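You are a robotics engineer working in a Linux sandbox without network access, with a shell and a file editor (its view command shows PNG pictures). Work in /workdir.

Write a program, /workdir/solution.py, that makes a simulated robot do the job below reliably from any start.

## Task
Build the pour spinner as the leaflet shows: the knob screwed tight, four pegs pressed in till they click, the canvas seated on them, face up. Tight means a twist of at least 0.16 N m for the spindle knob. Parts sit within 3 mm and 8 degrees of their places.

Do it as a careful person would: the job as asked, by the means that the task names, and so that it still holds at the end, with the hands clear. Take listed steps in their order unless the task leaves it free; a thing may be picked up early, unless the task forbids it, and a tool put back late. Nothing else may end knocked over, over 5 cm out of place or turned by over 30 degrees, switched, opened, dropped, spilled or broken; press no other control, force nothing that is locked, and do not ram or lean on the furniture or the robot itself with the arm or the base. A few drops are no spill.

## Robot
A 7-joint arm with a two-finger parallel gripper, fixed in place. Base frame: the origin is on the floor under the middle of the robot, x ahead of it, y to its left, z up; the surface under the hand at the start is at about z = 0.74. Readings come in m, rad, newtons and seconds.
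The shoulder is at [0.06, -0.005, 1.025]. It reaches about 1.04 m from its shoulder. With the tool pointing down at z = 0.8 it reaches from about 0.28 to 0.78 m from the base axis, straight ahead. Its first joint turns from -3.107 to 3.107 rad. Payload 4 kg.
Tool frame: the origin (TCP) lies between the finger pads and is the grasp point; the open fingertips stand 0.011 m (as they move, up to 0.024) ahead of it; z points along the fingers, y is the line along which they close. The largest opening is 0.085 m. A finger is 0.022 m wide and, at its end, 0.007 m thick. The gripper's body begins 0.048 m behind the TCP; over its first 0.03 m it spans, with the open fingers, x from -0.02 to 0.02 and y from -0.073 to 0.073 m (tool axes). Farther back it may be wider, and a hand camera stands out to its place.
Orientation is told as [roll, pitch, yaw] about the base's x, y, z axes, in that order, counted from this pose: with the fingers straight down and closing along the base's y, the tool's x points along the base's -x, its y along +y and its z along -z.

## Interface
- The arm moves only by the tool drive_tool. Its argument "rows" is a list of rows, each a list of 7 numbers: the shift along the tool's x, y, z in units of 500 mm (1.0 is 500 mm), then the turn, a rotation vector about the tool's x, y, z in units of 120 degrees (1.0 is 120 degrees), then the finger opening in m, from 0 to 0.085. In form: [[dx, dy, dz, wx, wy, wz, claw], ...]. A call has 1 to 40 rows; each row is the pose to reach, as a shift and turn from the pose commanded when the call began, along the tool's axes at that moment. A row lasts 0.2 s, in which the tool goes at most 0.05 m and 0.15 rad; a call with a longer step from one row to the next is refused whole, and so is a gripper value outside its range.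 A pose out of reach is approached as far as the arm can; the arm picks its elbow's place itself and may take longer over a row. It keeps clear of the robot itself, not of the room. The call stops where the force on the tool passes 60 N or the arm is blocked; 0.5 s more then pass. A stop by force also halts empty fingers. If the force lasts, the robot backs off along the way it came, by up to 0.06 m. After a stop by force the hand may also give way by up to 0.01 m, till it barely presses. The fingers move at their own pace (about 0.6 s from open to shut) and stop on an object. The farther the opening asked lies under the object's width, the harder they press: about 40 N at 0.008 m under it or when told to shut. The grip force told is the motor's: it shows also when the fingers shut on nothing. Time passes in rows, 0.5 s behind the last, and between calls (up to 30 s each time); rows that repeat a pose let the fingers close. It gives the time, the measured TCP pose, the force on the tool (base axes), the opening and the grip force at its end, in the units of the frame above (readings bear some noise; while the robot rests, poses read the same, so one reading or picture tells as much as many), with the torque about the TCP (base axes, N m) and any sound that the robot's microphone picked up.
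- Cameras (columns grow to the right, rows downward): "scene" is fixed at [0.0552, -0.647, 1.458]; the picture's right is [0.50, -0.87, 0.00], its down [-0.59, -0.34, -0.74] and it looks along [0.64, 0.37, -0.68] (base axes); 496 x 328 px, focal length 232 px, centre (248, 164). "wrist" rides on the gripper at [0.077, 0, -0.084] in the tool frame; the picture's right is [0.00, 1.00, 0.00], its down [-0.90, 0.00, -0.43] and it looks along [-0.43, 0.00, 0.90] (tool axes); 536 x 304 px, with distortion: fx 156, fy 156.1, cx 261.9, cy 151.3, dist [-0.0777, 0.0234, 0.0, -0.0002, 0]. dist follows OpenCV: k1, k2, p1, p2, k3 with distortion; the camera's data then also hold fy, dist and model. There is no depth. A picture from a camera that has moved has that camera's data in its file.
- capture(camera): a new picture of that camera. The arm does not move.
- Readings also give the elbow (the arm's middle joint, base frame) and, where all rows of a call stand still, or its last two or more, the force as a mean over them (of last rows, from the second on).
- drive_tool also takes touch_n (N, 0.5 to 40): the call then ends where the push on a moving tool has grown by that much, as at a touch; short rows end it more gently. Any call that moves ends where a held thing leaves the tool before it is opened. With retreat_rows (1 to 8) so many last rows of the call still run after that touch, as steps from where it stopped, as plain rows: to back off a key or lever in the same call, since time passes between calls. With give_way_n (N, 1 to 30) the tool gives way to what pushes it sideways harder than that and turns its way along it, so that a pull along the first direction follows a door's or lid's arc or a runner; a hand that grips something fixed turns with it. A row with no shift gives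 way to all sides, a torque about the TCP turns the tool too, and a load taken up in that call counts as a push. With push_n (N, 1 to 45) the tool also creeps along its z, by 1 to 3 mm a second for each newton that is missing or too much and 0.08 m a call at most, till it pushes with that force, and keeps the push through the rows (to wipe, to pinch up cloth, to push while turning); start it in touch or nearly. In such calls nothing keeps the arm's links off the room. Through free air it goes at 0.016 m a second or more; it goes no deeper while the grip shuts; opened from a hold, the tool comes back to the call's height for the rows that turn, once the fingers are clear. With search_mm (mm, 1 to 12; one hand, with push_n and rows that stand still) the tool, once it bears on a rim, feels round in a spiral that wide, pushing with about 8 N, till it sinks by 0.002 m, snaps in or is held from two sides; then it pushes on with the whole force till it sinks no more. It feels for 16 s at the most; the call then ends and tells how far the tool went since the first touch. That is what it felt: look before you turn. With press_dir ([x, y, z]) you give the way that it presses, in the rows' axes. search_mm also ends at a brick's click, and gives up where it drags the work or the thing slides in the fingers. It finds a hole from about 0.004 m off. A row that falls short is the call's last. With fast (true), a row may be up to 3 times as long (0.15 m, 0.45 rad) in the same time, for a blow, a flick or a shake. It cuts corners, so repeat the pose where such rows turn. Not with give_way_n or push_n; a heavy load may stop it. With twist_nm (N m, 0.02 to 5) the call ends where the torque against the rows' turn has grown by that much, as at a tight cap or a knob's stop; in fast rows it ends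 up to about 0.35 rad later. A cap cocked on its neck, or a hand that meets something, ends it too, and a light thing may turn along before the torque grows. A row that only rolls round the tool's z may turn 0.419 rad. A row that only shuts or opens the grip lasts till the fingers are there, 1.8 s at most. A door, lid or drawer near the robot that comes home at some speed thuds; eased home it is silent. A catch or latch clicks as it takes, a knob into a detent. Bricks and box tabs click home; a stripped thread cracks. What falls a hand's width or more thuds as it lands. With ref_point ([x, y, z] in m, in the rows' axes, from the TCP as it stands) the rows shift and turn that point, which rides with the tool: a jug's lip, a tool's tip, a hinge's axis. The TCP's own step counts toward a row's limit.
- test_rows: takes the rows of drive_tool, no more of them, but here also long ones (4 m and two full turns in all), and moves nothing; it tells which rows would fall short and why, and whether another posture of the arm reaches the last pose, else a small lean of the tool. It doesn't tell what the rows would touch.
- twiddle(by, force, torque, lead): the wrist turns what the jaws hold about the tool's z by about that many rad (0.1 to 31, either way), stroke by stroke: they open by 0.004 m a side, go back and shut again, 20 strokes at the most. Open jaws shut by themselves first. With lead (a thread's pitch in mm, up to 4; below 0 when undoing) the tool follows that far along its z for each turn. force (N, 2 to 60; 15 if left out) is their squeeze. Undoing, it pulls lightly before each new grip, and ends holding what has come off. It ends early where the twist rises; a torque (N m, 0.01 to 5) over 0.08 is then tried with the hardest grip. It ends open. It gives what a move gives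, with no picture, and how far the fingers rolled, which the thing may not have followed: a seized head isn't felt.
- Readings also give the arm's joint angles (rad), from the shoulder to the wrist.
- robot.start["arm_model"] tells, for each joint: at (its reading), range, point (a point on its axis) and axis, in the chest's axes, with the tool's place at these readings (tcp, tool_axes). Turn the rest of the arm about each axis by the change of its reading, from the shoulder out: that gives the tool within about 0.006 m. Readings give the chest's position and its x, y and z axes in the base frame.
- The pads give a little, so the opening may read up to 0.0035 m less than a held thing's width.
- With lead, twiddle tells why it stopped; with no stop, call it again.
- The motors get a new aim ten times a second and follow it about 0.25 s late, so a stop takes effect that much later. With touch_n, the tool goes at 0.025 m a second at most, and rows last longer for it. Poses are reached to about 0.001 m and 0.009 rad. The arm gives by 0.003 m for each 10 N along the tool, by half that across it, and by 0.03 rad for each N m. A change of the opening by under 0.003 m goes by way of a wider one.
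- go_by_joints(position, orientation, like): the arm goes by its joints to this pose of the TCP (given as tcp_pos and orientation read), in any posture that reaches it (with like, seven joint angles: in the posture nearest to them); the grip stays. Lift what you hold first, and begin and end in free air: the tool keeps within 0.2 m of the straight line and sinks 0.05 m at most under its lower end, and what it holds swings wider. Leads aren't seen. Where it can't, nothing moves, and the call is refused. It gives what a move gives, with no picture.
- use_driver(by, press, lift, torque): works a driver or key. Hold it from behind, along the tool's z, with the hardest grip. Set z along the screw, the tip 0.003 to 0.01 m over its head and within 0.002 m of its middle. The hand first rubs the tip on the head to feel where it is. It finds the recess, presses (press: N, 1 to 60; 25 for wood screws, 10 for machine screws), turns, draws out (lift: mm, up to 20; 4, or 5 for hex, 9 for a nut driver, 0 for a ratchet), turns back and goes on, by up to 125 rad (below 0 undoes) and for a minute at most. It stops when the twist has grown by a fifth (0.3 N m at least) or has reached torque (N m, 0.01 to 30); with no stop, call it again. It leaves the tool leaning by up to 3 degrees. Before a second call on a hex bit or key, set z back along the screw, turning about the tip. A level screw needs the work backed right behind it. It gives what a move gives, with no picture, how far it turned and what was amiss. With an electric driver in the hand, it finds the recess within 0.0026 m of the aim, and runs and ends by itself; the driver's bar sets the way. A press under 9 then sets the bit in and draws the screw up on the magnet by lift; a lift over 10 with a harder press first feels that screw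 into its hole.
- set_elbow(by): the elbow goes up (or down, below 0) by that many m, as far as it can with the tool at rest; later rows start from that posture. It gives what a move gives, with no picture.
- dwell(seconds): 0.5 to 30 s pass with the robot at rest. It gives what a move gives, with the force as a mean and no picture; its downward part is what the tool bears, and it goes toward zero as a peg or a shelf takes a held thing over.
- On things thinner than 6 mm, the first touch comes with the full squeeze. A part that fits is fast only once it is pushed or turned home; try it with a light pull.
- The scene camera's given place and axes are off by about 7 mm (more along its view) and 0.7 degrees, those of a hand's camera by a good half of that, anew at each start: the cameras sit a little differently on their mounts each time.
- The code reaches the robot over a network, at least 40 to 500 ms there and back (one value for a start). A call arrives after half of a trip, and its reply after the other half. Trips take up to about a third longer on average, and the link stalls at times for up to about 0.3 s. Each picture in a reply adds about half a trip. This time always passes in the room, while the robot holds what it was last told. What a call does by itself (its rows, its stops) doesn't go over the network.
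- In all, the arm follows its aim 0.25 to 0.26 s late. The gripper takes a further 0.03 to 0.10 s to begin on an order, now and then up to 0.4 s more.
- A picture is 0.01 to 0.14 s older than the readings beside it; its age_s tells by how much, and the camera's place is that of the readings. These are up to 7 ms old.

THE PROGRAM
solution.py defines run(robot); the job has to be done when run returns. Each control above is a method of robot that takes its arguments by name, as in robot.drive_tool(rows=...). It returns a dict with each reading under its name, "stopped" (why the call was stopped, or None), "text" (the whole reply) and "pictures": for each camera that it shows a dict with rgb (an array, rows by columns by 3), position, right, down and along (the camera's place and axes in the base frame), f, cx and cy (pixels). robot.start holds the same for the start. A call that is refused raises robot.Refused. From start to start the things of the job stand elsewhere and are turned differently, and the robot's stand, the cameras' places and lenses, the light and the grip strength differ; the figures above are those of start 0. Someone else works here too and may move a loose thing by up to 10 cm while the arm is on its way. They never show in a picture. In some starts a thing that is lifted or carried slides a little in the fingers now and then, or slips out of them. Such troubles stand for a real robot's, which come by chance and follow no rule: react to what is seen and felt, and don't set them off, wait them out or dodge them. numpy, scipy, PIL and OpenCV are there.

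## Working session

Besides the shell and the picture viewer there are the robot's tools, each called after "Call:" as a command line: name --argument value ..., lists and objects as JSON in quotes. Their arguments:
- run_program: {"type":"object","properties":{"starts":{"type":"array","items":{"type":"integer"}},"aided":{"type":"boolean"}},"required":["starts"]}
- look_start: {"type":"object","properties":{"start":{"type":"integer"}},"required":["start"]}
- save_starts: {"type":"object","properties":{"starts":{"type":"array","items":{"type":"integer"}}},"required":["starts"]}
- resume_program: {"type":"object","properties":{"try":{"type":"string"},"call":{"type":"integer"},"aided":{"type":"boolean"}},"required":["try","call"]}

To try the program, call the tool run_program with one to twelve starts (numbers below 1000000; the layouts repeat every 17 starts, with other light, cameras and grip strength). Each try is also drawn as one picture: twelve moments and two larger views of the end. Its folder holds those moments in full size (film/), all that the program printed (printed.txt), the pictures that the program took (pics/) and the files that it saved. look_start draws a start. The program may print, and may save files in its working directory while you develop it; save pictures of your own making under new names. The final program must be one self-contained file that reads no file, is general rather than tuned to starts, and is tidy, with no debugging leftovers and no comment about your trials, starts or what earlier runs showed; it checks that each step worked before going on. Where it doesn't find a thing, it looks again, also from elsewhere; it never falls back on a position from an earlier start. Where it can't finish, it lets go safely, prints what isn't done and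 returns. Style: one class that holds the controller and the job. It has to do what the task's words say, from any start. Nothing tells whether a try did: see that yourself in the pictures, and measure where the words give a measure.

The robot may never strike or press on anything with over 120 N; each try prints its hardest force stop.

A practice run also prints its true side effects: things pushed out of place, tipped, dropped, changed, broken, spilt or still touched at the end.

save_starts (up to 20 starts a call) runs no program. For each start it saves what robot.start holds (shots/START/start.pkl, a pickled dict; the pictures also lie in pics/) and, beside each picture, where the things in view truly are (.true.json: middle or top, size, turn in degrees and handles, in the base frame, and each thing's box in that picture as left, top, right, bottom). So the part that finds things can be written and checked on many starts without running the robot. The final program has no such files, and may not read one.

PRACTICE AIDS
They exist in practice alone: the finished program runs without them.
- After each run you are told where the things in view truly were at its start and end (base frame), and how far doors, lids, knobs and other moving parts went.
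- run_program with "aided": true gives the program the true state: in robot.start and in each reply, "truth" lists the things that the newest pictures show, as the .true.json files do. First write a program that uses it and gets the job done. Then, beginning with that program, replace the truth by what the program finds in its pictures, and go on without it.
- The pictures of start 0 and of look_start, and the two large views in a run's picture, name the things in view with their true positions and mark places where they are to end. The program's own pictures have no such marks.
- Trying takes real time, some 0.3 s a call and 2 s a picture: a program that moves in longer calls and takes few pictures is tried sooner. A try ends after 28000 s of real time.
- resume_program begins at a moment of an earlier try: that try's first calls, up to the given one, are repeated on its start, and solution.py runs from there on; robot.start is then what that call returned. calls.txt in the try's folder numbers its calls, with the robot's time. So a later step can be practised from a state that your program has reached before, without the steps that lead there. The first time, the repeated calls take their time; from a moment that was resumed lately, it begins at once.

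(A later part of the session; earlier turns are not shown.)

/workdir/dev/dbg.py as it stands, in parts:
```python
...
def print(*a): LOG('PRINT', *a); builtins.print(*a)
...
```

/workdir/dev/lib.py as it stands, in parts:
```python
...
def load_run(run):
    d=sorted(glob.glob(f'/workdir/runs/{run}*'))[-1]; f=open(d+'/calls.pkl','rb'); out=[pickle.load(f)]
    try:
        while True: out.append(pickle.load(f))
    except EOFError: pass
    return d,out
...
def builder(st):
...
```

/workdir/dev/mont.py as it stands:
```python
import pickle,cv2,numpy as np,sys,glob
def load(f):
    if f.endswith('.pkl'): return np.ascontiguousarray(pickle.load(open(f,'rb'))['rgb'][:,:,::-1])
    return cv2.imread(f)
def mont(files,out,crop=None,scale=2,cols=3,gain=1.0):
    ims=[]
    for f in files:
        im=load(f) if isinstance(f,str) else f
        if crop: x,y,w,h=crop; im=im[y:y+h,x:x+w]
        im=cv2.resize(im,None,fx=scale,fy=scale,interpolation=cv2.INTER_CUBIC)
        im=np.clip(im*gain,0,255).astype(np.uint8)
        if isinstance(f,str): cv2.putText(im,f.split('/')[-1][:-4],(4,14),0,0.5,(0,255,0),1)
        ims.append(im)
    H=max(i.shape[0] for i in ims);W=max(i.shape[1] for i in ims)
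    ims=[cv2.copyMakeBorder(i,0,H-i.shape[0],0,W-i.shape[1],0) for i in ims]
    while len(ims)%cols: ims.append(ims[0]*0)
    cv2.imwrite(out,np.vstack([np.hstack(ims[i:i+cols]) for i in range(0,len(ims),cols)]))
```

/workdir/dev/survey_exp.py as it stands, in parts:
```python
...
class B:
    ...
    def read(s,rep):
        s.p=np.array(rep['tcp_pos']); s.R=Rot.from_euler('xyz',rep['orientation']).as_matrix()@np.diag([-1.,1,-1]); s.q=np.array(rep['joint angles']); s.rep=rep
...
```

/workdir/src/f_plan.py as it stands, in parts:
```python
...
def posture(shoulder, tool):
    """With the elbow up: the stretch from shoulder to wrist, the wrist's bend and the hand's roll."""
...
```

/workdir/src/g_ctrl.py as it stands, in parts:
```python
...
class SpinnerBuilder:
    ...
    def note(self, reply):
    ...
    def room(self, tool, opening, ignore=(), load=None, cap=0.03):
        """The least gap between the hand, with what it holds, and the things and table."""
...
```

Call:
run_program --starts '[134,112,114,116,105,109,110,103]' --aided true

```text
start 134: the program ran to its end; ended at 1951 s after 691 calls; force stops 0; side effects: none; picture: runs/028_start134/film.png
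truly, at the start (base frame, m): ball bearing middle [0.622, -0.1, 0.745], turned -10.0 degrees; hub disc middle [0.435, -0.188, 0.747], turned 127.0 degrees; brass collar middle [0.622, 0.007, 0.745], turned 12.0 degrees; blue spinner arm middle [0.734, 0.153, 0.747], turned -35.0 degrees; orange spinner arm middle [0.495, 0.138, 0.747], turned 3.0 degrees; square canvas middle [0.589, -0.654, 0.788], turned -72.0 degrees; canvas peg middle [0.374, -0.378, 0.767], turned -96.0 degrees; canvas peg middle [0.74, -0.537, 0.767], turned -92.0 degrees; canvas peg middle [0.456, -0.361, 0.767], turned 177.0 degrees; canvas peg middle [0.676, -0.526, 0.767], turned 85.0 degrees; spindle knob middle [0.393, -0.053, 0.749], turned -83.0 degrees
truly, at the end (base frame, m): hub disc middle [0.622, -0.27, 0.788], turned 119.0 degrees; blue spinner arm middle [0.622, -0.27, 0.802], turned -164.0 degrees; orange spinner arm middle [0.622, -0.27, 0.802], turned -73.0 degrees; square canvas middle [0.589, -0.654, 0.788], turned -72.0 degrees; canvas peg middle [0.642, -0.339, 0.828], turned 39.0 degrees; canvas peg middle [0.6, -0.201, 0.828], turned -110.0 degrees; canvas peg middle [0.539, -0.307, 0.76], turned -89.0 degrees; canvas peg middle [0.553, -0.29, 0.828], turned 36.0 degrees; spindle knob middle [0.621, -0.27, 0.828], turned -93.0 degrees; spinner base middle [0.621, -0.27, 0.785], turned -90.0 degrees; peg rack middle [0.606, -0.46, 0.748], turned -90.0 degrees; canvas rest middle [0.589, -0.654, 0.76], turned -72.0 degrees
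the peg 1 slipped out of the fingers; trying again
the peg 2 slipped out of the fingers; trying again
the peg 3 slipped out of the fingers; trying again
the peg 4 slipped out of the fingers; trying again
the peg 2 could not be taken up; trying again
the peg 2 could not be taken up; trying again
the peg 2 could not be taken up; trying again
Stopped: the peg 2 could not be taken up
Not fitted: peg 2, canvas

start 112: the program ran to its end; ended at 1426 s after 552 calls; force stops 0; side effects: none; picture: runs/028_start112/film.png
truly, at the start (base frame, m): ball bearing middle [0.475, 0.1, 0.745], turned 141.0 degrees; hub disc middle [0.583, 0.269, 0.747], turned -112.0 degrees; brass collar middle [0.44, 0.292, 0.745], turned 116.0 degrees; blue spinner arm middle [0.652, 0.144, 0.747], turned -8.0 degrees; orange spinner arm middle [0.728, 0.219, 0.747], turned -167.0 degrees; square canvas middle [0.564, -0.44, 0.788], turned -72.0 degrees; canvas peg middle [0.747, -0.264, 0.767], turned -42.0 degrees; canvas peg middle [0.824, -0.312, 0.767], turned 143.0 degrees; canvas peg middle [0.694, -0.319, 0.767], turned 169.0 degrees; canvas peg middle [0.454, -0.199, 0.767], turned 131.0 degrees; spindle knob middle [0.47, 0.186, 0.749], turned 72.0 degrees; spinner base middle [0.621, -0.07, 0.785], turned -90.0 degrees
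truly, at the end (base frame, m): blue spinner arm middle [0.621, -0.07, 0.802], turned -95.0 degrees; orange spinner arm middle [0.621, -0.07, 0.802], turned 175.0 degrees; square canvas middle [0.621, -0.071, 0.854], turned -141.0 degrees; spinner base middle [0.621, -0.07, 0.785], turned -90.0 degrees; peg rack middle [0.606, -0.26, 0.748], turned -90.0 degrees; pour spinner leaflet middle [0.882, -0.063, 0.873], turned -89.0 degrees
the peg 1 slipped out of the fingers; trying again
the peg 2 slipped out of the fingers; trying again
the peg 3 slipped out of the fingers; trying again
the peg 4 slipped out of the fingers; trying again
the peg 3 could not be taken up; trying again
The pour spinner is built.

start 114: the program ran to its end; ended at 1942 s after 831 calls; force stops 0; side effects: none; picture: runs/028_start114/film.png
truly, at the start (base frame, m): ball bearing middle [0.756, -0.001, 0.745], turned 88.0 degrees; hub disc middle [0.715, -0.087, 0.747], turned -143.0 degrees; brass collar middle [0.6, -0.135, 0.745], turned 56.0 degrees; blue spinner arm middle [0.428, -0.157, 0.747], turned 71.0 degrees; orange spinner arm middle [0.602, 0.016, 0.747], turned -116.0 degrees; square canvas middle [0.781, -0.654, 0.788], turned -100.0 degrees; canvas peg middle [0.485, -0.355, 0.767], turned 164.0 degrees; canvas peg middle [0.463, -0.289, 0.767], turned -70.0 degrees; canvas peg middle [0.433, -0.484, 0.767], turned 26.0 degrees; canvas peg middle [0.722, -0.538, 0.774], turned -92.0 degrees; spindle knob middle [0.672, 0.188, 0.749], turned -172.0 degrees; spinner base middle [0.671, -0.32, 0.785], turned -90.0 degrees; peg rack middle [0.647, -0.536, 0.748], turned -92.0 degrees
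truly, at the end (base frame, m): hub disc middle [0.588, -0.319, 0.788], turned -157.0 degrees; blue spinner arm middle [0.588, -0.319, 0.802], turned 136.0 degrees; orange spinner arm middle [0.588, -0.319, 0.802], turned -134.0 degrees; square canvas middle [0.781, -0.654, 0.788], turned -100.0 degrees; canvas peg middle [0.538, -0.267, 0.829], turned -174.0 degrees; canvas peg middle [0.641, -0.266, 0.76], turned 168.0 degrees; canvas peg middle [0.537, -0.37, 0.828], turned 141.0 degrees; canvas peg middle [0.638, -0.267, 0.827], turned 169.0 degrees; spindle knob middle [0.588, -0.319, 0.828], turned 149.0 degrees; spinner base middle [0.588, -0.319, 0.785], turned -90.0 degrees; pour spinner leaflet middle [0.939, -0.296, 0.873], turned -89.0 degrees; peg rack middle [0.647, -0.536, 0.748], turned -92.0 degrees
the bearing slipped out of the fingers; trying again
the bearing slipped out of the fingers; trying again
the bearing did not go onto the spindle; trying again
the hub is not down on the spindle; trying again
the peg 1 slipped out of the fingers; trying again
the peg 2 slipped out of the fingers; trying again
the peg 3 slipped out of the fingers; trying again
the peg 4 slipped out of the fingers; trying again
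the peg 1 slipped out of the fingers; trying again
the peg 3 slipped out of the fingers; trying again
the peg 1 slipped out of the fingers; trying again
the peg 3 slipped out of the fingers; trying again
the peg 3 slipped out of the fingers; trying again
Stopped: the peg 3 could not be taken up
Not fitted: peg 3, canvas

start 116: the program ran to its end; ended at 2229 s after 857 calls; force stops 0; side effects: none; picture: runs/028_start116/film.png
truly, at the start (base frame, m): ball bearing middle [0.717, -0.108, 0.745], turned -166.0 degrees; hub disc middle [0.616, 0.045, 0.747], turned 96.0 degrees; brass collar middle [0.723, -0.021, 0.745], turned -58.0 degrees; blue spinner arm middle [0.449, 0.089, 0.747], turned 40.0 degrees; orange spinner arm middle [0.565, -0.05, 0.747], turned -25.0 degrees; square canvas middle [0.608, -0.698, 0.788], turned -116.0 degrees; canvas peg middle [0.454, -0.384, 0.767], turned 139.0 degrees; canvas peg middle [0.696, -0.547, 0.75], turned 170.0 degrees; canvas peg middle [0.485, -0.561, 0.767], turned -150.0 degrees; canvas peg middle [0.818, -0.571, 0.767], turned -133.0 degrees; spindle knob middle [0.635, -0.149, 0.749], turned -69.0 degrees; spinner base middle [0.621, -0.32, 0.785], turned -90.0 degrees
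truly, at the end (base frame, m): hub disc middle [0.621, -0.319, 0.788], turned 66.0 degrees; blue spinner arm middle [0.621, -0.32, 0.802], turned -98.0 degrees; orange spinner arm middle [0.621, -0.319, 0.802], turned -8.0 degrees; square canvas middle [0.608, -0.698, 0.788], turned -116.0 degrees; canvas peg middle [0.631, -0.248, 0.828], turned -175.0 degrees; canvas peg middle [0.504, -0.314, 0.773], turned -86.0 degrees; canvas peg middle [0.611, -0.391, 0.827], turned -127.0 degrees; canvas peg middle [0.625, -0.242, 0.76], turned 48.0 degrees; spindle knob middle [0.621, -0.32, 0.828], turned -37.0 degrees; spinner base middle [0.621, -0.32, 0.785], turned -90.0 degrees; pour spinner leaflet middle [0.879, -0.313, 0.873], turned -94.0 degrees; peg rack middle [0.611, -0.501, 0.748], turned -88.0 degrees
the peg 1 slipped out of the fingers; trying again
the peg 2 slipped out of the fingers; trying again
the peg 3 slipped out of the fingers; trying again
the peg 4 slipped out of the fingers; trying again
the peg 3 could not be taken up; trying again
the peg 4 could not be taken up; trying again
the peg 4 could not be taken up; trying again
the peg 4 could not be taken up; trying again
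Stopped: the peg 4 could not be taken up
Not fitted: peg 4, canvas

start 105: the program ran to its end; ended at 1213 s after 539 calls; force stops 0; side effects: none; picture: runs/028_start105/film.png
truly, at the start (base frame, m): ball bearing middle [0.738, 0.089, 0.745], turned -31.0 degrees; hub disc middle [0.659, 0.054, 0.747], turned -111.0 degrees; brass collar middle [0.497, -0.188, 0.745], turned 148.0 degrees; blue spinner arm middle [0.511, -0.061, 0.747], turned -47.0 degrees; orange spinner arm middle [0.68, -0.151, 0.747], turned -150.0 degrees; square canvas middle [0.693, -0.736, 0.788], turned -88.0 degrees; canvas peg middle [0.443, -0.493, 0.767], turned -70.0 degrees; canvas peg middle [0.432, -0.444, 0.767], turned 71.0 degrees; canvas peg middle [0.419, -0.569, 0.767], turned 69.0 degrees; spindle knob middle [0.662, -0.054, 0.749], turned -112.0 degrees; spinner base middle [0.621, -0.37, 0.785], turned -90.0 degrees
truly, at the end (base frame, m): blue spinner arm middle [0.607, -0.372, 0.802], turned -88.0 degrees; orange spinner arm middle [0.607, -0.372, 0.802], turned 180.0 degrees; square canvas middle [0.607, -0.371, 0.854], turned -134.0 degrees; spinner base middle [0.607, -0.371, 0.785], turned -87.0 degrees; peg rack middle [0.606, -0.56, 0.748], turned -90.0 degrees; pour spinner leaflet middle [0.893, -0.33, 0.873], turned -91.0 degrees
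the peg 1 slipped out of the fingers; trying again
the peg 2 slipped out of the fingers; trying again
the peg 3 slipped out of the fingers; trying again
the peg 4 slipped out of the fingers; trying again
The pour spinner is built.

start 109: the program ran to its end; ended at 1982 s after 768 calls; force stops 0; side effects: none; picture: runs/028_start109/film.png
truly, at the start (base frame, m): ball bearing middle [0.891, 0.057, 0.745], turned -1.0 degrees; hub disc middle [0.443, 0.219, 0.747], turned -23.0 degrees; brass collar middle [0.539, 0.002, 0.745], turned 11.0 degrees; blue spinner arm middle [0.344, 0.123, 0.747], turned -107.0 degrees; orange spinner arm middle [0.552, 0.092, 0.747], turned -27.0 degrees; square canvas middle [0.639, -0.495, 0.788], turned -74.0 degrees; canvas peg middle [0.42, -0.295, 0.767], turned 78.0 degrees; canvas peg middle [0.438, -0.196, 0.767], turned -10.0 degrees; canvas peg middle [0.428, -0.241, 0.767], turned 1.0 degrees; canvas peg middle [0.377, -0.249, 0.767], turned 109.0 degrees; spindle knob middle [0.63, 0.293, 0.749], turned 32.0 degrees; spinner base middle [0.621, -0.17, 0.785], turned -90.0 degrees
truly, at the end (base frame, m): blue spinner arm middle [0.621, -0.17, 0.802], turned 2.0 degrees; orange spinner arm middle [0.621, -0.17, 0.802], turned -88.0 degrees; square canvas middle [0.621, -0.17, 0.854], turned -133.0 degrees; spinner base middle [0.621, -0.17, 0.785], turned -90.0 degrees; peg rack middle [0.606, -0.36, 0.748], turned -90.0 degrees; pour spinner leaflet middle [0.87, -0.276, 0.873], turned -91.0 degrees; canvas rest middle [0.639, -0.495, 0.76], turned -74.0 degrees
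the peg 1 slipped out of the fingers; trying again
the peg 2 slipped out of the fingers; trying again
the peg 3 slipped out of the fingers; trying again
the peg 4 slipped out of the fingers; trying again
the peg 2 could not be taken up; trying again
the peg 4 could not be taken up; trying again
the peg 4 slipped out of the fingers; trying again
The pour spinner is built.

start 110: the program ran to its end; ended at 1615 s after 623 calls; force stops 0; side effects: none; picture: runs/028_start110/film.png
truly, at the start (base frame, m): ball bearing middle [0.427, -0.212, 0.745], turned 37.0 degrees; hub disc middle [0.712, 0.097, 0.747], turned 175.0 degrees; brass collar middle [0.629, 0.062, 0.745], turned -35.0 degrees; blue spinner arm middle [0.498, 0.085, 0.747], turned -23.0 degrees; orange spinner arm middle [0.463, -0.056, 0.747], turned -38.0 degrees; square canvas middle [0.636, -0.703, 0.788], turned -86.0 degrees; canvas peg middle [0.449, -0.486, 0.767], turned -115.0 degrees; canvas peg middle [0.369, -0.288, 0.767], turned -104.0 degrees; canvas peg middle [0.746, -0.499, 0.767], turned -133.0 degrees; spindle knob middle [0.712, -0.003, 0.749], turned -10.0 degrees; spinner base middle [0.621, -0.32, 0.785], turned -90.0 degrees; peg rack middle [0.606, -0.51, 0.748], turned -90.0 degrees
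truly, at the end (base frame, m): ball bearing middle [0.534, -0.292, 0.775], turned 19.0 degrees; hub disc middle [0.534, -0.291, 0.788], turned 107.0 degrees; brass collar middle [0.534, -0.291, 0.814], turned -86.0 degrees; blue spinner arm middle [0.534, -0.291, 0.802], turned -106.0 degrees; orange spinner arm middle [0.534, -0.291, 0.802], turned -14.0 degrees; square canvas middle [0.636, -0.703, 0.788], turned -86.0 degrees; canvas peg middle [0.449, -0.084, 0.75], turned 130.0 degrees; canvas peg middle [0.603, -0.308, 0.827], turned -15.0 degrees; canvas peg middle [0.515, -0.36, 0.828], turned -156.0 degrees; canvas peg middle [0.324, -0.392, 0.75], turned 9.0 degrees; spindle knob middle [0.534, -0.292, 0.828], turned -66.0 degrees; spinner base middle [0.534, -0.292, 0.785], turned -117.0 degrees; blue squeeze bottle middle [0.906, 0.04, 0.819], turned -90.0 degrees
the peg 1 slipped out of the fingers; trying again
the peg 2 slipped out of the fingers; trying again
the peg 3 slipped out of the fingers; trying again
the peg 4 slipped out of the fingers; trying again
the peg 1 slipped out of the fingers; trying again
the peg 4 could not be taken up; trying again
the arm could not change its posture; trying again
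the arm could not change its posture; trying again
the arm could not change its posture; trying again
the arm could not change its posture; trying again
Stopped: the arm could not change its posture
Not fitted: peg 1, peg 4, canvas

start 103: the program ran to its end; ended at 1125 s after 540 calls; force stops 0; side effects: none; picture: runs/028_start103/film.png
truly, at the start (base frame, m): ball bearing middle [0.474, -0.147, 0.745], turned -57.0 degrees; hub disc middle [0.348, -0.086, 0.747], turned 93.0 degrees; brass collar middle [0.657, -0.133, 0.745], turned -20.0 degrees; blue spinner arm middle [0.611, -0.191, 0.747], turned -1.0 degrees; orange spinner arm middle [0.641, -0.011, 0.747], turned 80.0 degrees; square canvas middle [0.672, -0.743, 0.788], turned -97.0 degrees; canvas peg middle [0.393, -0.524, 0.767], turned 2.0 degrees; canvas peg middle [0.697, -0.623, 0.767], turned -118.0 degrees; canvas peg middle [0.338, -0.574, 0.767], turned -3.0 degrees; canvas peg middle [0.362, -0.431, 0.767], turned -117.0 degrees; spindle knob middle [0.717, -0.037, 0.749], turned 9.0 degrees; blue squeeze bottle middle [0.906, -0.01, 0.819], turned -90.0 degrees
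truly, at the end (base frame, m): blue spinner arm middle [0.612, -0.362, 0.802], turned 166.0 degrees; orange spinner arm middle [0.612, -0.362, 0.802], turned -102.0 degrees; square canvas middle [0.612, -0.361, 0.853], turned -148.0 degrees; spinner base middle [0.612, -0.362, 0.785], turned -90.0 degrees; pour spinner leaflet middle [0.869, -0.401, 0.873], turned -90.0 degrees; peg rack middle [0.606, -0.56, 0.748], turned -90.0 degrees
the peg 1 slipped out of the fingers; trying again
the peg 2 slipped out of the fingers; trying again
the peg 3 slipped out of the fingers; trying again
the peg 4 slipped out of the fingers; trying again
The pour spinner is built.
```

```bash
cd /workdir; cat > dev/S <<'E'
#!/bin/bash
# S start : short log
cd /workdir; dev/L $1 | grep -v -e '  prior' -e 'touch False' -e 'inspect_rotor' | sed -e 's/ posture.*//' -e 's/np.float64//g; s/array//g' -e 's/tilt 0.0\/0//' -e 's/  */ /g' | cut -c1-${2:-125}
E
chmod +x dev/S; dev/S 134 | sed -n '/DROP peg 1/,$p' | grep -v -e spindle -e 'in hand' | head -150
```

```text
DROP peg 1 [-0.1141 -0.0383 0.0821]
PRINT the peg 1 slipped out of the fingers; trying again
== press_peg peg 2 #157
 grip peg 2 direct False cost 0.95 lean 32 open 0.025
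 confirm True sup 0.78/104 peg 2 true [0.74, -0.537, 0.767] err [-0.8 -0.9 0.5] 
 grasp True w 0.0097 
== put_down #168
 touch True z -0.0002 
 grip peg 2 direct True cost 0.00 lean 0 open 0.025
 confirm True sup 0.56/126 peg 2 true [0.56, -0.042, 0.767] err [ 0. -0.8 0.5] 
 grasp True w 0.01 
DROP peg 2 [-0.0679 0.0568 0.0795]
PRINT the peg 2 slipped out of the fingers; trying again
== press_peg peg 3 #188
 grip peg 3 direct True cost 0.00 lean 0 open 0.025
 confirm True sup 0.74/126 peg 3 true [0.374, -0.378, 0.767] err [-0.4 -0.3 0.5] 
 grasp True w 0.01 
DROP peg 3 [-0.1232 -0.0288 0.0814]
PRINT the peg 3 slipped out of the fingers; trying again
== press_peg peg 4 #203
 grip peg 4 direct True cost 0.63 lean 24 open 0.025
 confirm True sup 0.75/106 peg 4 true [0.676, -0.526, 0.767] err [-0. -1. 0.5] 
 grasp True w 0.0101 
DROP peg 4 [ 0.0703 -0.0235 0.0874]
PRINT the peg 4 slipped out of the fingers; trying again
== press_peg peg 1 #216
== search peg 1 #216
 spot peg 1 [(([ 0.552, -0.215, 0.752]), (0.79), 0.0)] 
 spot peg 1 [(([ 0.552, -0.215, 0.752]), (0.79), 0.0)] [3s]
 grip peg 1 direct True cost 0.00 lean 0 open 0.025
 confirm True sup 0.82/125 peg 1 true [0.553, -0.214, 0.777] err [-0.8 -1.3 1.5] 
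 grasp True w 0.0101 
 rotor True sup 0.84/979 yaw 90.6 blue arm true [0.621, -0.27, 0.802] err [-0.4 -1.2 0.8] tilt 0.5/0 yawerr -0.4 
 touch True z 0.0667 
 feel True clicks 1 z 0.0583 
== press_peg peg 2 #239
== search peg 2 #239
 spot peg 2 [(([ 0.511, -0.324, 0.759]), (0.66), 1.5)] 
 spot peg 2 [(([ 0.692, -0.299, 0.759]), (0.64), 1.5)] [3s]
 grip peg 2 direct False cost 1.62 lean 10 open 0.032
 confirm True sup 0.79/167 peg 2 true [0.692, -0.325, 0.76] err [ 0. -0.3 1. ] tilt 83.7/83 
 grasp True w 0.0162 
== put_down #252
 touch True z 0.0097 
 grip peg 2 direct True cost 0.76 lean 40 open 0.032
 confirm False sup 0.19/166 peg 2 true [0.417, -0.377, 0.75] err [-6.5 4.9 0. ] tilt 83.7/83 
== search peg 2 #262
 spot peg 2 [(([ 0.511, -0.323, 0.759]), (0.63), 1.5)] 
 spot peg 2 [(([ 0.511, -0.323, 0.759]), (0.6), 1.5)] 
 grip peg 2 direct False cost 2.54 lean 0 open 0.037
 confirm True sup 0.77/176 peg 2 true [0.539, -0.323, 0.76] err [-0.5 -1.5 1. ] tilt 83.7/83 
 touch True 
 grasp False w 0.0371 
 grip peg 2 direct False cost 2.57 lean 17 open 0.024
 confirm True sup 0.65/166 peg 2 true [0.539, -0.323, 0.76] err [-0.3 -0.8 1. ] tilt 83.7/83 
 touch True 
 grasp False w 0.024 
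 grip peg 2 direct False cost 2.90 lean 10 open 0.037
== make_room peg 2 #281
 rotor True sup 0.73/804 yaw 92.4 blue arm true [0.621, -0.27, 0.802] err [-0.7 -1.1 0.7] tilt 0.6/0 yawerr 0.4 
== turn_rotor #283
 rotor True sup 0.64/812 yaw 80.3 blue arm true [0.621, -0.271, 0.802] err [-0.5 -0.4 0.5] tilt 1.5/0 yawerr -1.7 
== search peg 2 #293
 spot peg 2 [(([ 0.511, -0.323, 0.759]), (0.67), 1.5)] 
 spot peg 2 [(([ 0.511, -0.323, 0.759]), (0.62), 1.5)] [3s]
 grip peg 2 direct False cost 1.56 lean 10 open 0.032
 confirm True sup 0.78/169 peg 2 true [0.539, -0.323, 0.76] err [-0.6 -0.7 1. ] tilt 83.7/83 
 touch True 
 grasp False w 0.0323 
 grip peg 2 direct False cost 1.56 lean 10 open 0.032
 confirm True sup 0.78/169 peg 2 true [0.539, -0.323, 0.76] err [-0.4 -1.1 1. ] tilt 83.7/83 
 touch True 
 grasp False w 0.0323 
 grip peg 2 direct False cost 1.56 lean 10 open 0.032
== make_room peg 2 #311
 rotor True sup 0.64/805 yaw 80.3 blue arm true [0.621, -0.271, 0.802] err [-0.6 -0.1 0.4] tilt 0.9/0 yawerr -1.7 
== drag peg 2 #313
 touch True 
== search peg 2 #323
 spot peg 2 [(([ 0.559, -0.238, 0.804]), (0.78), 0.0)] 
 spot peg 2 [(([ 0.56 , -0.238, 0.804]), (0.76), 0.0)] [3s]
 grip peg 2 direct True cost 0.35 lean 8 open 0.025
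 confirm True sup 0.72/125 peg 2 true [0.56, -0.235, 0.828] err [-0.7 -1.5 3.5] tilt 0.0/3 
 grasp False w 0.0249 
 grip peg 2 direct True cost 0.30 lean 8 open 0.025
 confirm True sup 0.70/125 peg 2 true [0.56, -0.234, 0.828] err [ 0.5 -2.6 3.5] tilt 0.0/4 
 grasp False w 0.0248 
 grip peg 2 direct True cost 0.13 lean 0 open 0.025
== make_room peg 2 #351
 rotor True sup 0.80/723 yaw 59.1 blue arm true [0.621, -0.271, 0.802] err [-0.5 -0.3 0.2] tilt 0.5/0 yawerr 0.1 
== turn_rotor #353
 rotor True sup 0.61/834 yaw 17.9 blue arm true [0.621, -0.27, 0.802] err [-0.9 -1. 0.3] tilt 2.0/0 yawerr -1.1 
== search peg 2 #363
 spot peg 2 [(([ 0.597, -0.183, 0.752]), (0.47), 0.0)] [3s]
 spot peg 2 [(([ 0.593, -0.377, 0.817]), (0.44), 1.5)] [3s]
 grip peg 2 direct False cost 1.20 lean 0 open 0.032
 confirm False sup 0.27/175 peg 2 true [0.539, -0.307, 0.76] err [ 81.4 -69.3 59. ] tilt 83.7/83 
== search peg 2 #369
 spot peg 2 [(([ 0.511, -0.307, 0.759]), (0.54), 1.5)] [3s]
 spot peg 2 [(([ 0.511, -0.308, 0.759]), (0.55), 1.5)] [3s]
PRINT the peg 2 could not be taken up; trying again
== press_peg peg 3 #373
== search peg 3 #373
 spot peg 3 [(([ 0.495, -0.302, 0.748]), (0.59), 1.5)] 
 spot peg 3 [(([ 0.495, -0.302, 0.748]), (0.51), 1.5)] [3s]
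 grip peg 3 direct True cost 0.07 lean 40 open 0.032
 confirm True sup 0.84/148 peg 3 true [0.469, -0.308, 0.75] err [2.9 1. 0. ] tilt 83.7/83 
 grasp True w 0.0162 
== put_down #387
 touch True z 0.0001 
 grip peg 3 direct True cost 0.00 lean 0 open 0.025
 confirm True sup 0.53/127 peg 3 true [0.562, -0.04, 0.767] err [-1.1 -1.3 0.5] 
 grasp True w 0.0098 
 rotor True sup 0.79/480 yaw 17.2 blue arm true [0.621, -0.27, 0.802] err [-1.1 -0.8 0.6] tilt 1.7/0 yawerr -1.8 
 touch True z 0.0658 
 feel True clicks 2 z 0.0561 
== by_joints #413
== press_peg peg 4 #415
== search peg 4 #415
 spot peg 4 [(([ 0.563, -0.174, 0.752]), (0.55), 0.0)] 
 spot peg 4 [(([ 0.662, -0.382, 0.817]), (0.34), 1.5)] 
 grip peg 4 direct True cost 0.23 lean 40 open 0.032
 confirm False sup 0.21/164 peg 4 true [0.641, -0.338, 0.828] err [ -6.1 -45.4 -9. ] tilt 83.7/3 
== search peg 4 #421
 spot peg 4 [(([ 0.582, -0.32 , 0.812]), (0.47), 1.5)] 
 spot peg 4 [(([ 0.579, -0.164, 0.752]), (0.39), 0.0)] [3s]
 grip peg 4 direct True cost 0.03 lean 0 open 0.025
 confirm False sup 0.23/129 peg 4 true [0.599, -0.201, 0.828] err [-20.4 37.3 -49.5] tilt 0.0/1 
== search peg 4 #427
 spot peg 4 [(([ 0.449, -0.34 , 0.74 ]), (0.46), 0.0)] 
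 spot peg 4 [(([ 0.45, -0.34, 0.74]), (0.41), 0.0)] 
 grip peg 4 direct True cost 0.00 lean 0 open 0.025
 confirm False sup 0.04/125 peg 4 true [0.417, -0.377, 0.75] err [32.5 36.7 17.5] tilt 0.0/83 
== search peg 4 #433
 spot peg 4 [(([ 0.401, -0.401, 0.748]), (0.51), 1.5)] 
 spot peg 4 [(([ 0.401, -0.401, 0.748]), (0.46), 1.5)] 
 grip peg 4 direct True cost 0.71 lean 40 open 0.032
 confirm True sup 0.67/166 peg 4 true [0.417, -0.377, 0.75] err [ 0.9 -0.3 0. ] tilt 83.7/83 
 grasp True w 0.0156 
== put_down #449
 touch True z 0.0010 
 grip peg 4 direct True cost 0.00 lean 0 open 0.025
 confirm True sup 0.67/127 peg 4 true [0.411, -0.161, 0.767] err [-0.7 -1.2 0.5] 
 grasp True w 0.0098 
 rotor True sup 0.73/917 yaw 17.2 blue arm true [0.621, -0.27, 0.802] err [-1.2 -0.9 0.8] tilt 1.2/0 yawerr -0.8 
 touch True z 0.0681 
 feel True clicks 3 z 0.0576 
== press_peg peg 2 #474
 grip peg 2 direct False cost 3.62 lean 10 open 0.043
 confirm False sup 0.39/64 peg 2 true [0.539, -0.307, 0.76] err [-0.5 -0.1 1. ] tilt 83.7/83 
```

```bash
cd /workdir; dev/L 134 all | sed -n '/search peg 2 #262/,/search peg 2 #323/p' | grep -E "touch_n|push_n|look" | cut -c1-150; cat > /tmp/a.py <<'E'
exec(open('/workdir/dev/lib.py').read())
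d,calls=load_run('028_start134')
import re
for f in sorted(glob.glob(d+'/v*.pkl')):
    st=pickle.load(open(f,'rb'))
    if 266<st['call']<312:
        # next touch call
        for k in range(st['call']+1,st['call']+8):
            c=calls[k]
            if 'touch_n' in c[1]:
                b=builder(st); b.clicks=0; b.note(c[2]); w=b.width
                print(f[-8:],k,b.tool[:3,3],'x',b.tool[:3,0],'z',b.tool[:3,2],w,c[2]['ft_force'],c[2]['moment'],[(n,round(1000*b.room(b.tool,w,[m for m in b.things if m!=n]),1)) for n in b.things if b.room(b.tool,w,[m for m in b.things if m!=n])<0.015]); break
E
python /tmp/a.py
```

```text
  look v45 #264 
  look v46 #266 
  look v47 #268 
    #272 drive 13 {'touch_n': 4} [0.5297, -0.3254, 0.7946] F [-0.8, 0.4, 0.9] [0.05, 0.0, -0.05] w 0.0371 t 669.8 stopped in row 7: the force on the t
  look v48 #275 
    #280 drive 13 {'touch_n': 4} [0.5285, -0.3342, 0.796] F [0.3, -0.2, 0.8] [-0.01, 0.02, -0.01] w 0.024 t 689.8 stopped in row 8: the force on the t
  look v49 #283 
    #289 drive 10 {'touch_n': 4} [0.6623, -0.2685, 0.8234] F [-0.3, 0.1, -0.5] [-0.02, -0.01, -0.02] w 0.0268 t 713.7  
    #290 drive 11 {'touch_n': 6} [0.6621, -0.2796, 0.823] F [-0.4, 0.1, 0.3] [-0.01, -0.01, 0.03] w 0.0268 t 716.5  
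  look v50 #293 
  look v51 #295 
  look v52 #297 
  look v53 #299 
    #304 drive 13 {'touch_n': 4} [0.5277, -0.3239, 0.7901] F [0.7, 0.8, 0.0] [0.0, -0.01, 0.01] w 0.0323 t 756.2 stopped in row 11: the force on the t
  look v54 #307 
    #310 drive 13 {'touch_n': 4} [0.5292, -0.3237, 0.7894] F [-0.1, -0.6, 1.4] [0.0, 0.04, -0.02] w 0.0323 t 779.7 stopped in row 10: the force on the
  look v55 #313 
    #320 drive 4 {'touch_n': 2} [0.5326, -0.3236, 0.7909] F [0.0, -0.2, 0.2] [0.0, -0.01, -0.03] w 0.0059 t 813.2 stopped in row 4: the force on the t
    #321 drive 9 {'push_n': 4, 'press_dir': [0.001996266308765795, 0.001007426006134517, 0.9999975000037084]} [0.5338, -0.2873, 0.7894] F [-0.3, -1.0,
v047.pkl 272 [ 0.5297 -0.3254  0.7946] x [ 0.9828  0.1845 -0.007 ] z [-0.0061 -0.0052 -1.    ] 0.0371 [-0.8, 0.4, 0.9] [0.05, 0.0, -0.05] [('tray', np.float64(-0.7)), ('orange arm', np.float64(0.8)), ('peg 1', np.float64(4.3)), ('peg 2', np.float64(10.9))]
v048.pkl 280 [ 0.5285 -0.3342  0.796 ] x [ 0.9845 -0.0637  0.1633] z [ 0.1739  0.2396 -0.9552] 0.024 [0.3, -0.2, 0.8] [-0.01, 0.02, -0.01] [('tray', np.float64(0.4)), ('peg 2', np.float64(8.4))]
v049.pkl 289 [ 0.6623 -0.2685  0.8234] x [ 0.999   0.0456 -0.004 ] z [-0.0035 -0.0112 -0.9999] 0.0268 [-0.3, 0.1, -0.5] [-0.02, -0.01, -0.02] [('hub', np.float64(8.6)), ('orange arm', np.float64(0.6)), ('knob', np.float64(11.4))]
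v052.pkl 304 [ 0.5277 -0.3239  0.7901] x [ 0.983  -0.0311  0.181 ] z [ 0.1809 -0.0057 -0.9835] 0.0323 [0.7, 0.8, 0.0] [0.0, -0.01, 0.01] [('tray', np.float64(0.2)), ('orange arm', np.float64(9.5)), ('peg 1', np.float64(8.2))]
v053.pkl 304 [ 0.5277 -0.3239  0.7901] x [ 0.983  -0.0311  0.181 ] z [ 0.1809 -0.0057 -0.9835] 0.0323 [0.7, 0.8, 0.0] [0.0, -0.01, 0.01] [('tray', np.float64(0.2)), ('orange arm', np.float64(9.5)), ('peg 1', np.float64(8.2)), ('peg 2', np.float64(8.4))]
v054.pkl 310 [ 0.5292 -0.3237  0.7894] x [ 0.9842 -0.0311  0.1741] z [ 0.174  -0.0075 -0.9847] 0.0323 [-0.1, -0.6, 1.4] [0.0, 0.04, -0.02] [('tray', np.float64(1.3)), ('orange arm', np.float64(9.0)), ('peg 1', np.float64(6.8)), ('peg 2', np.float64(8.3))]
```

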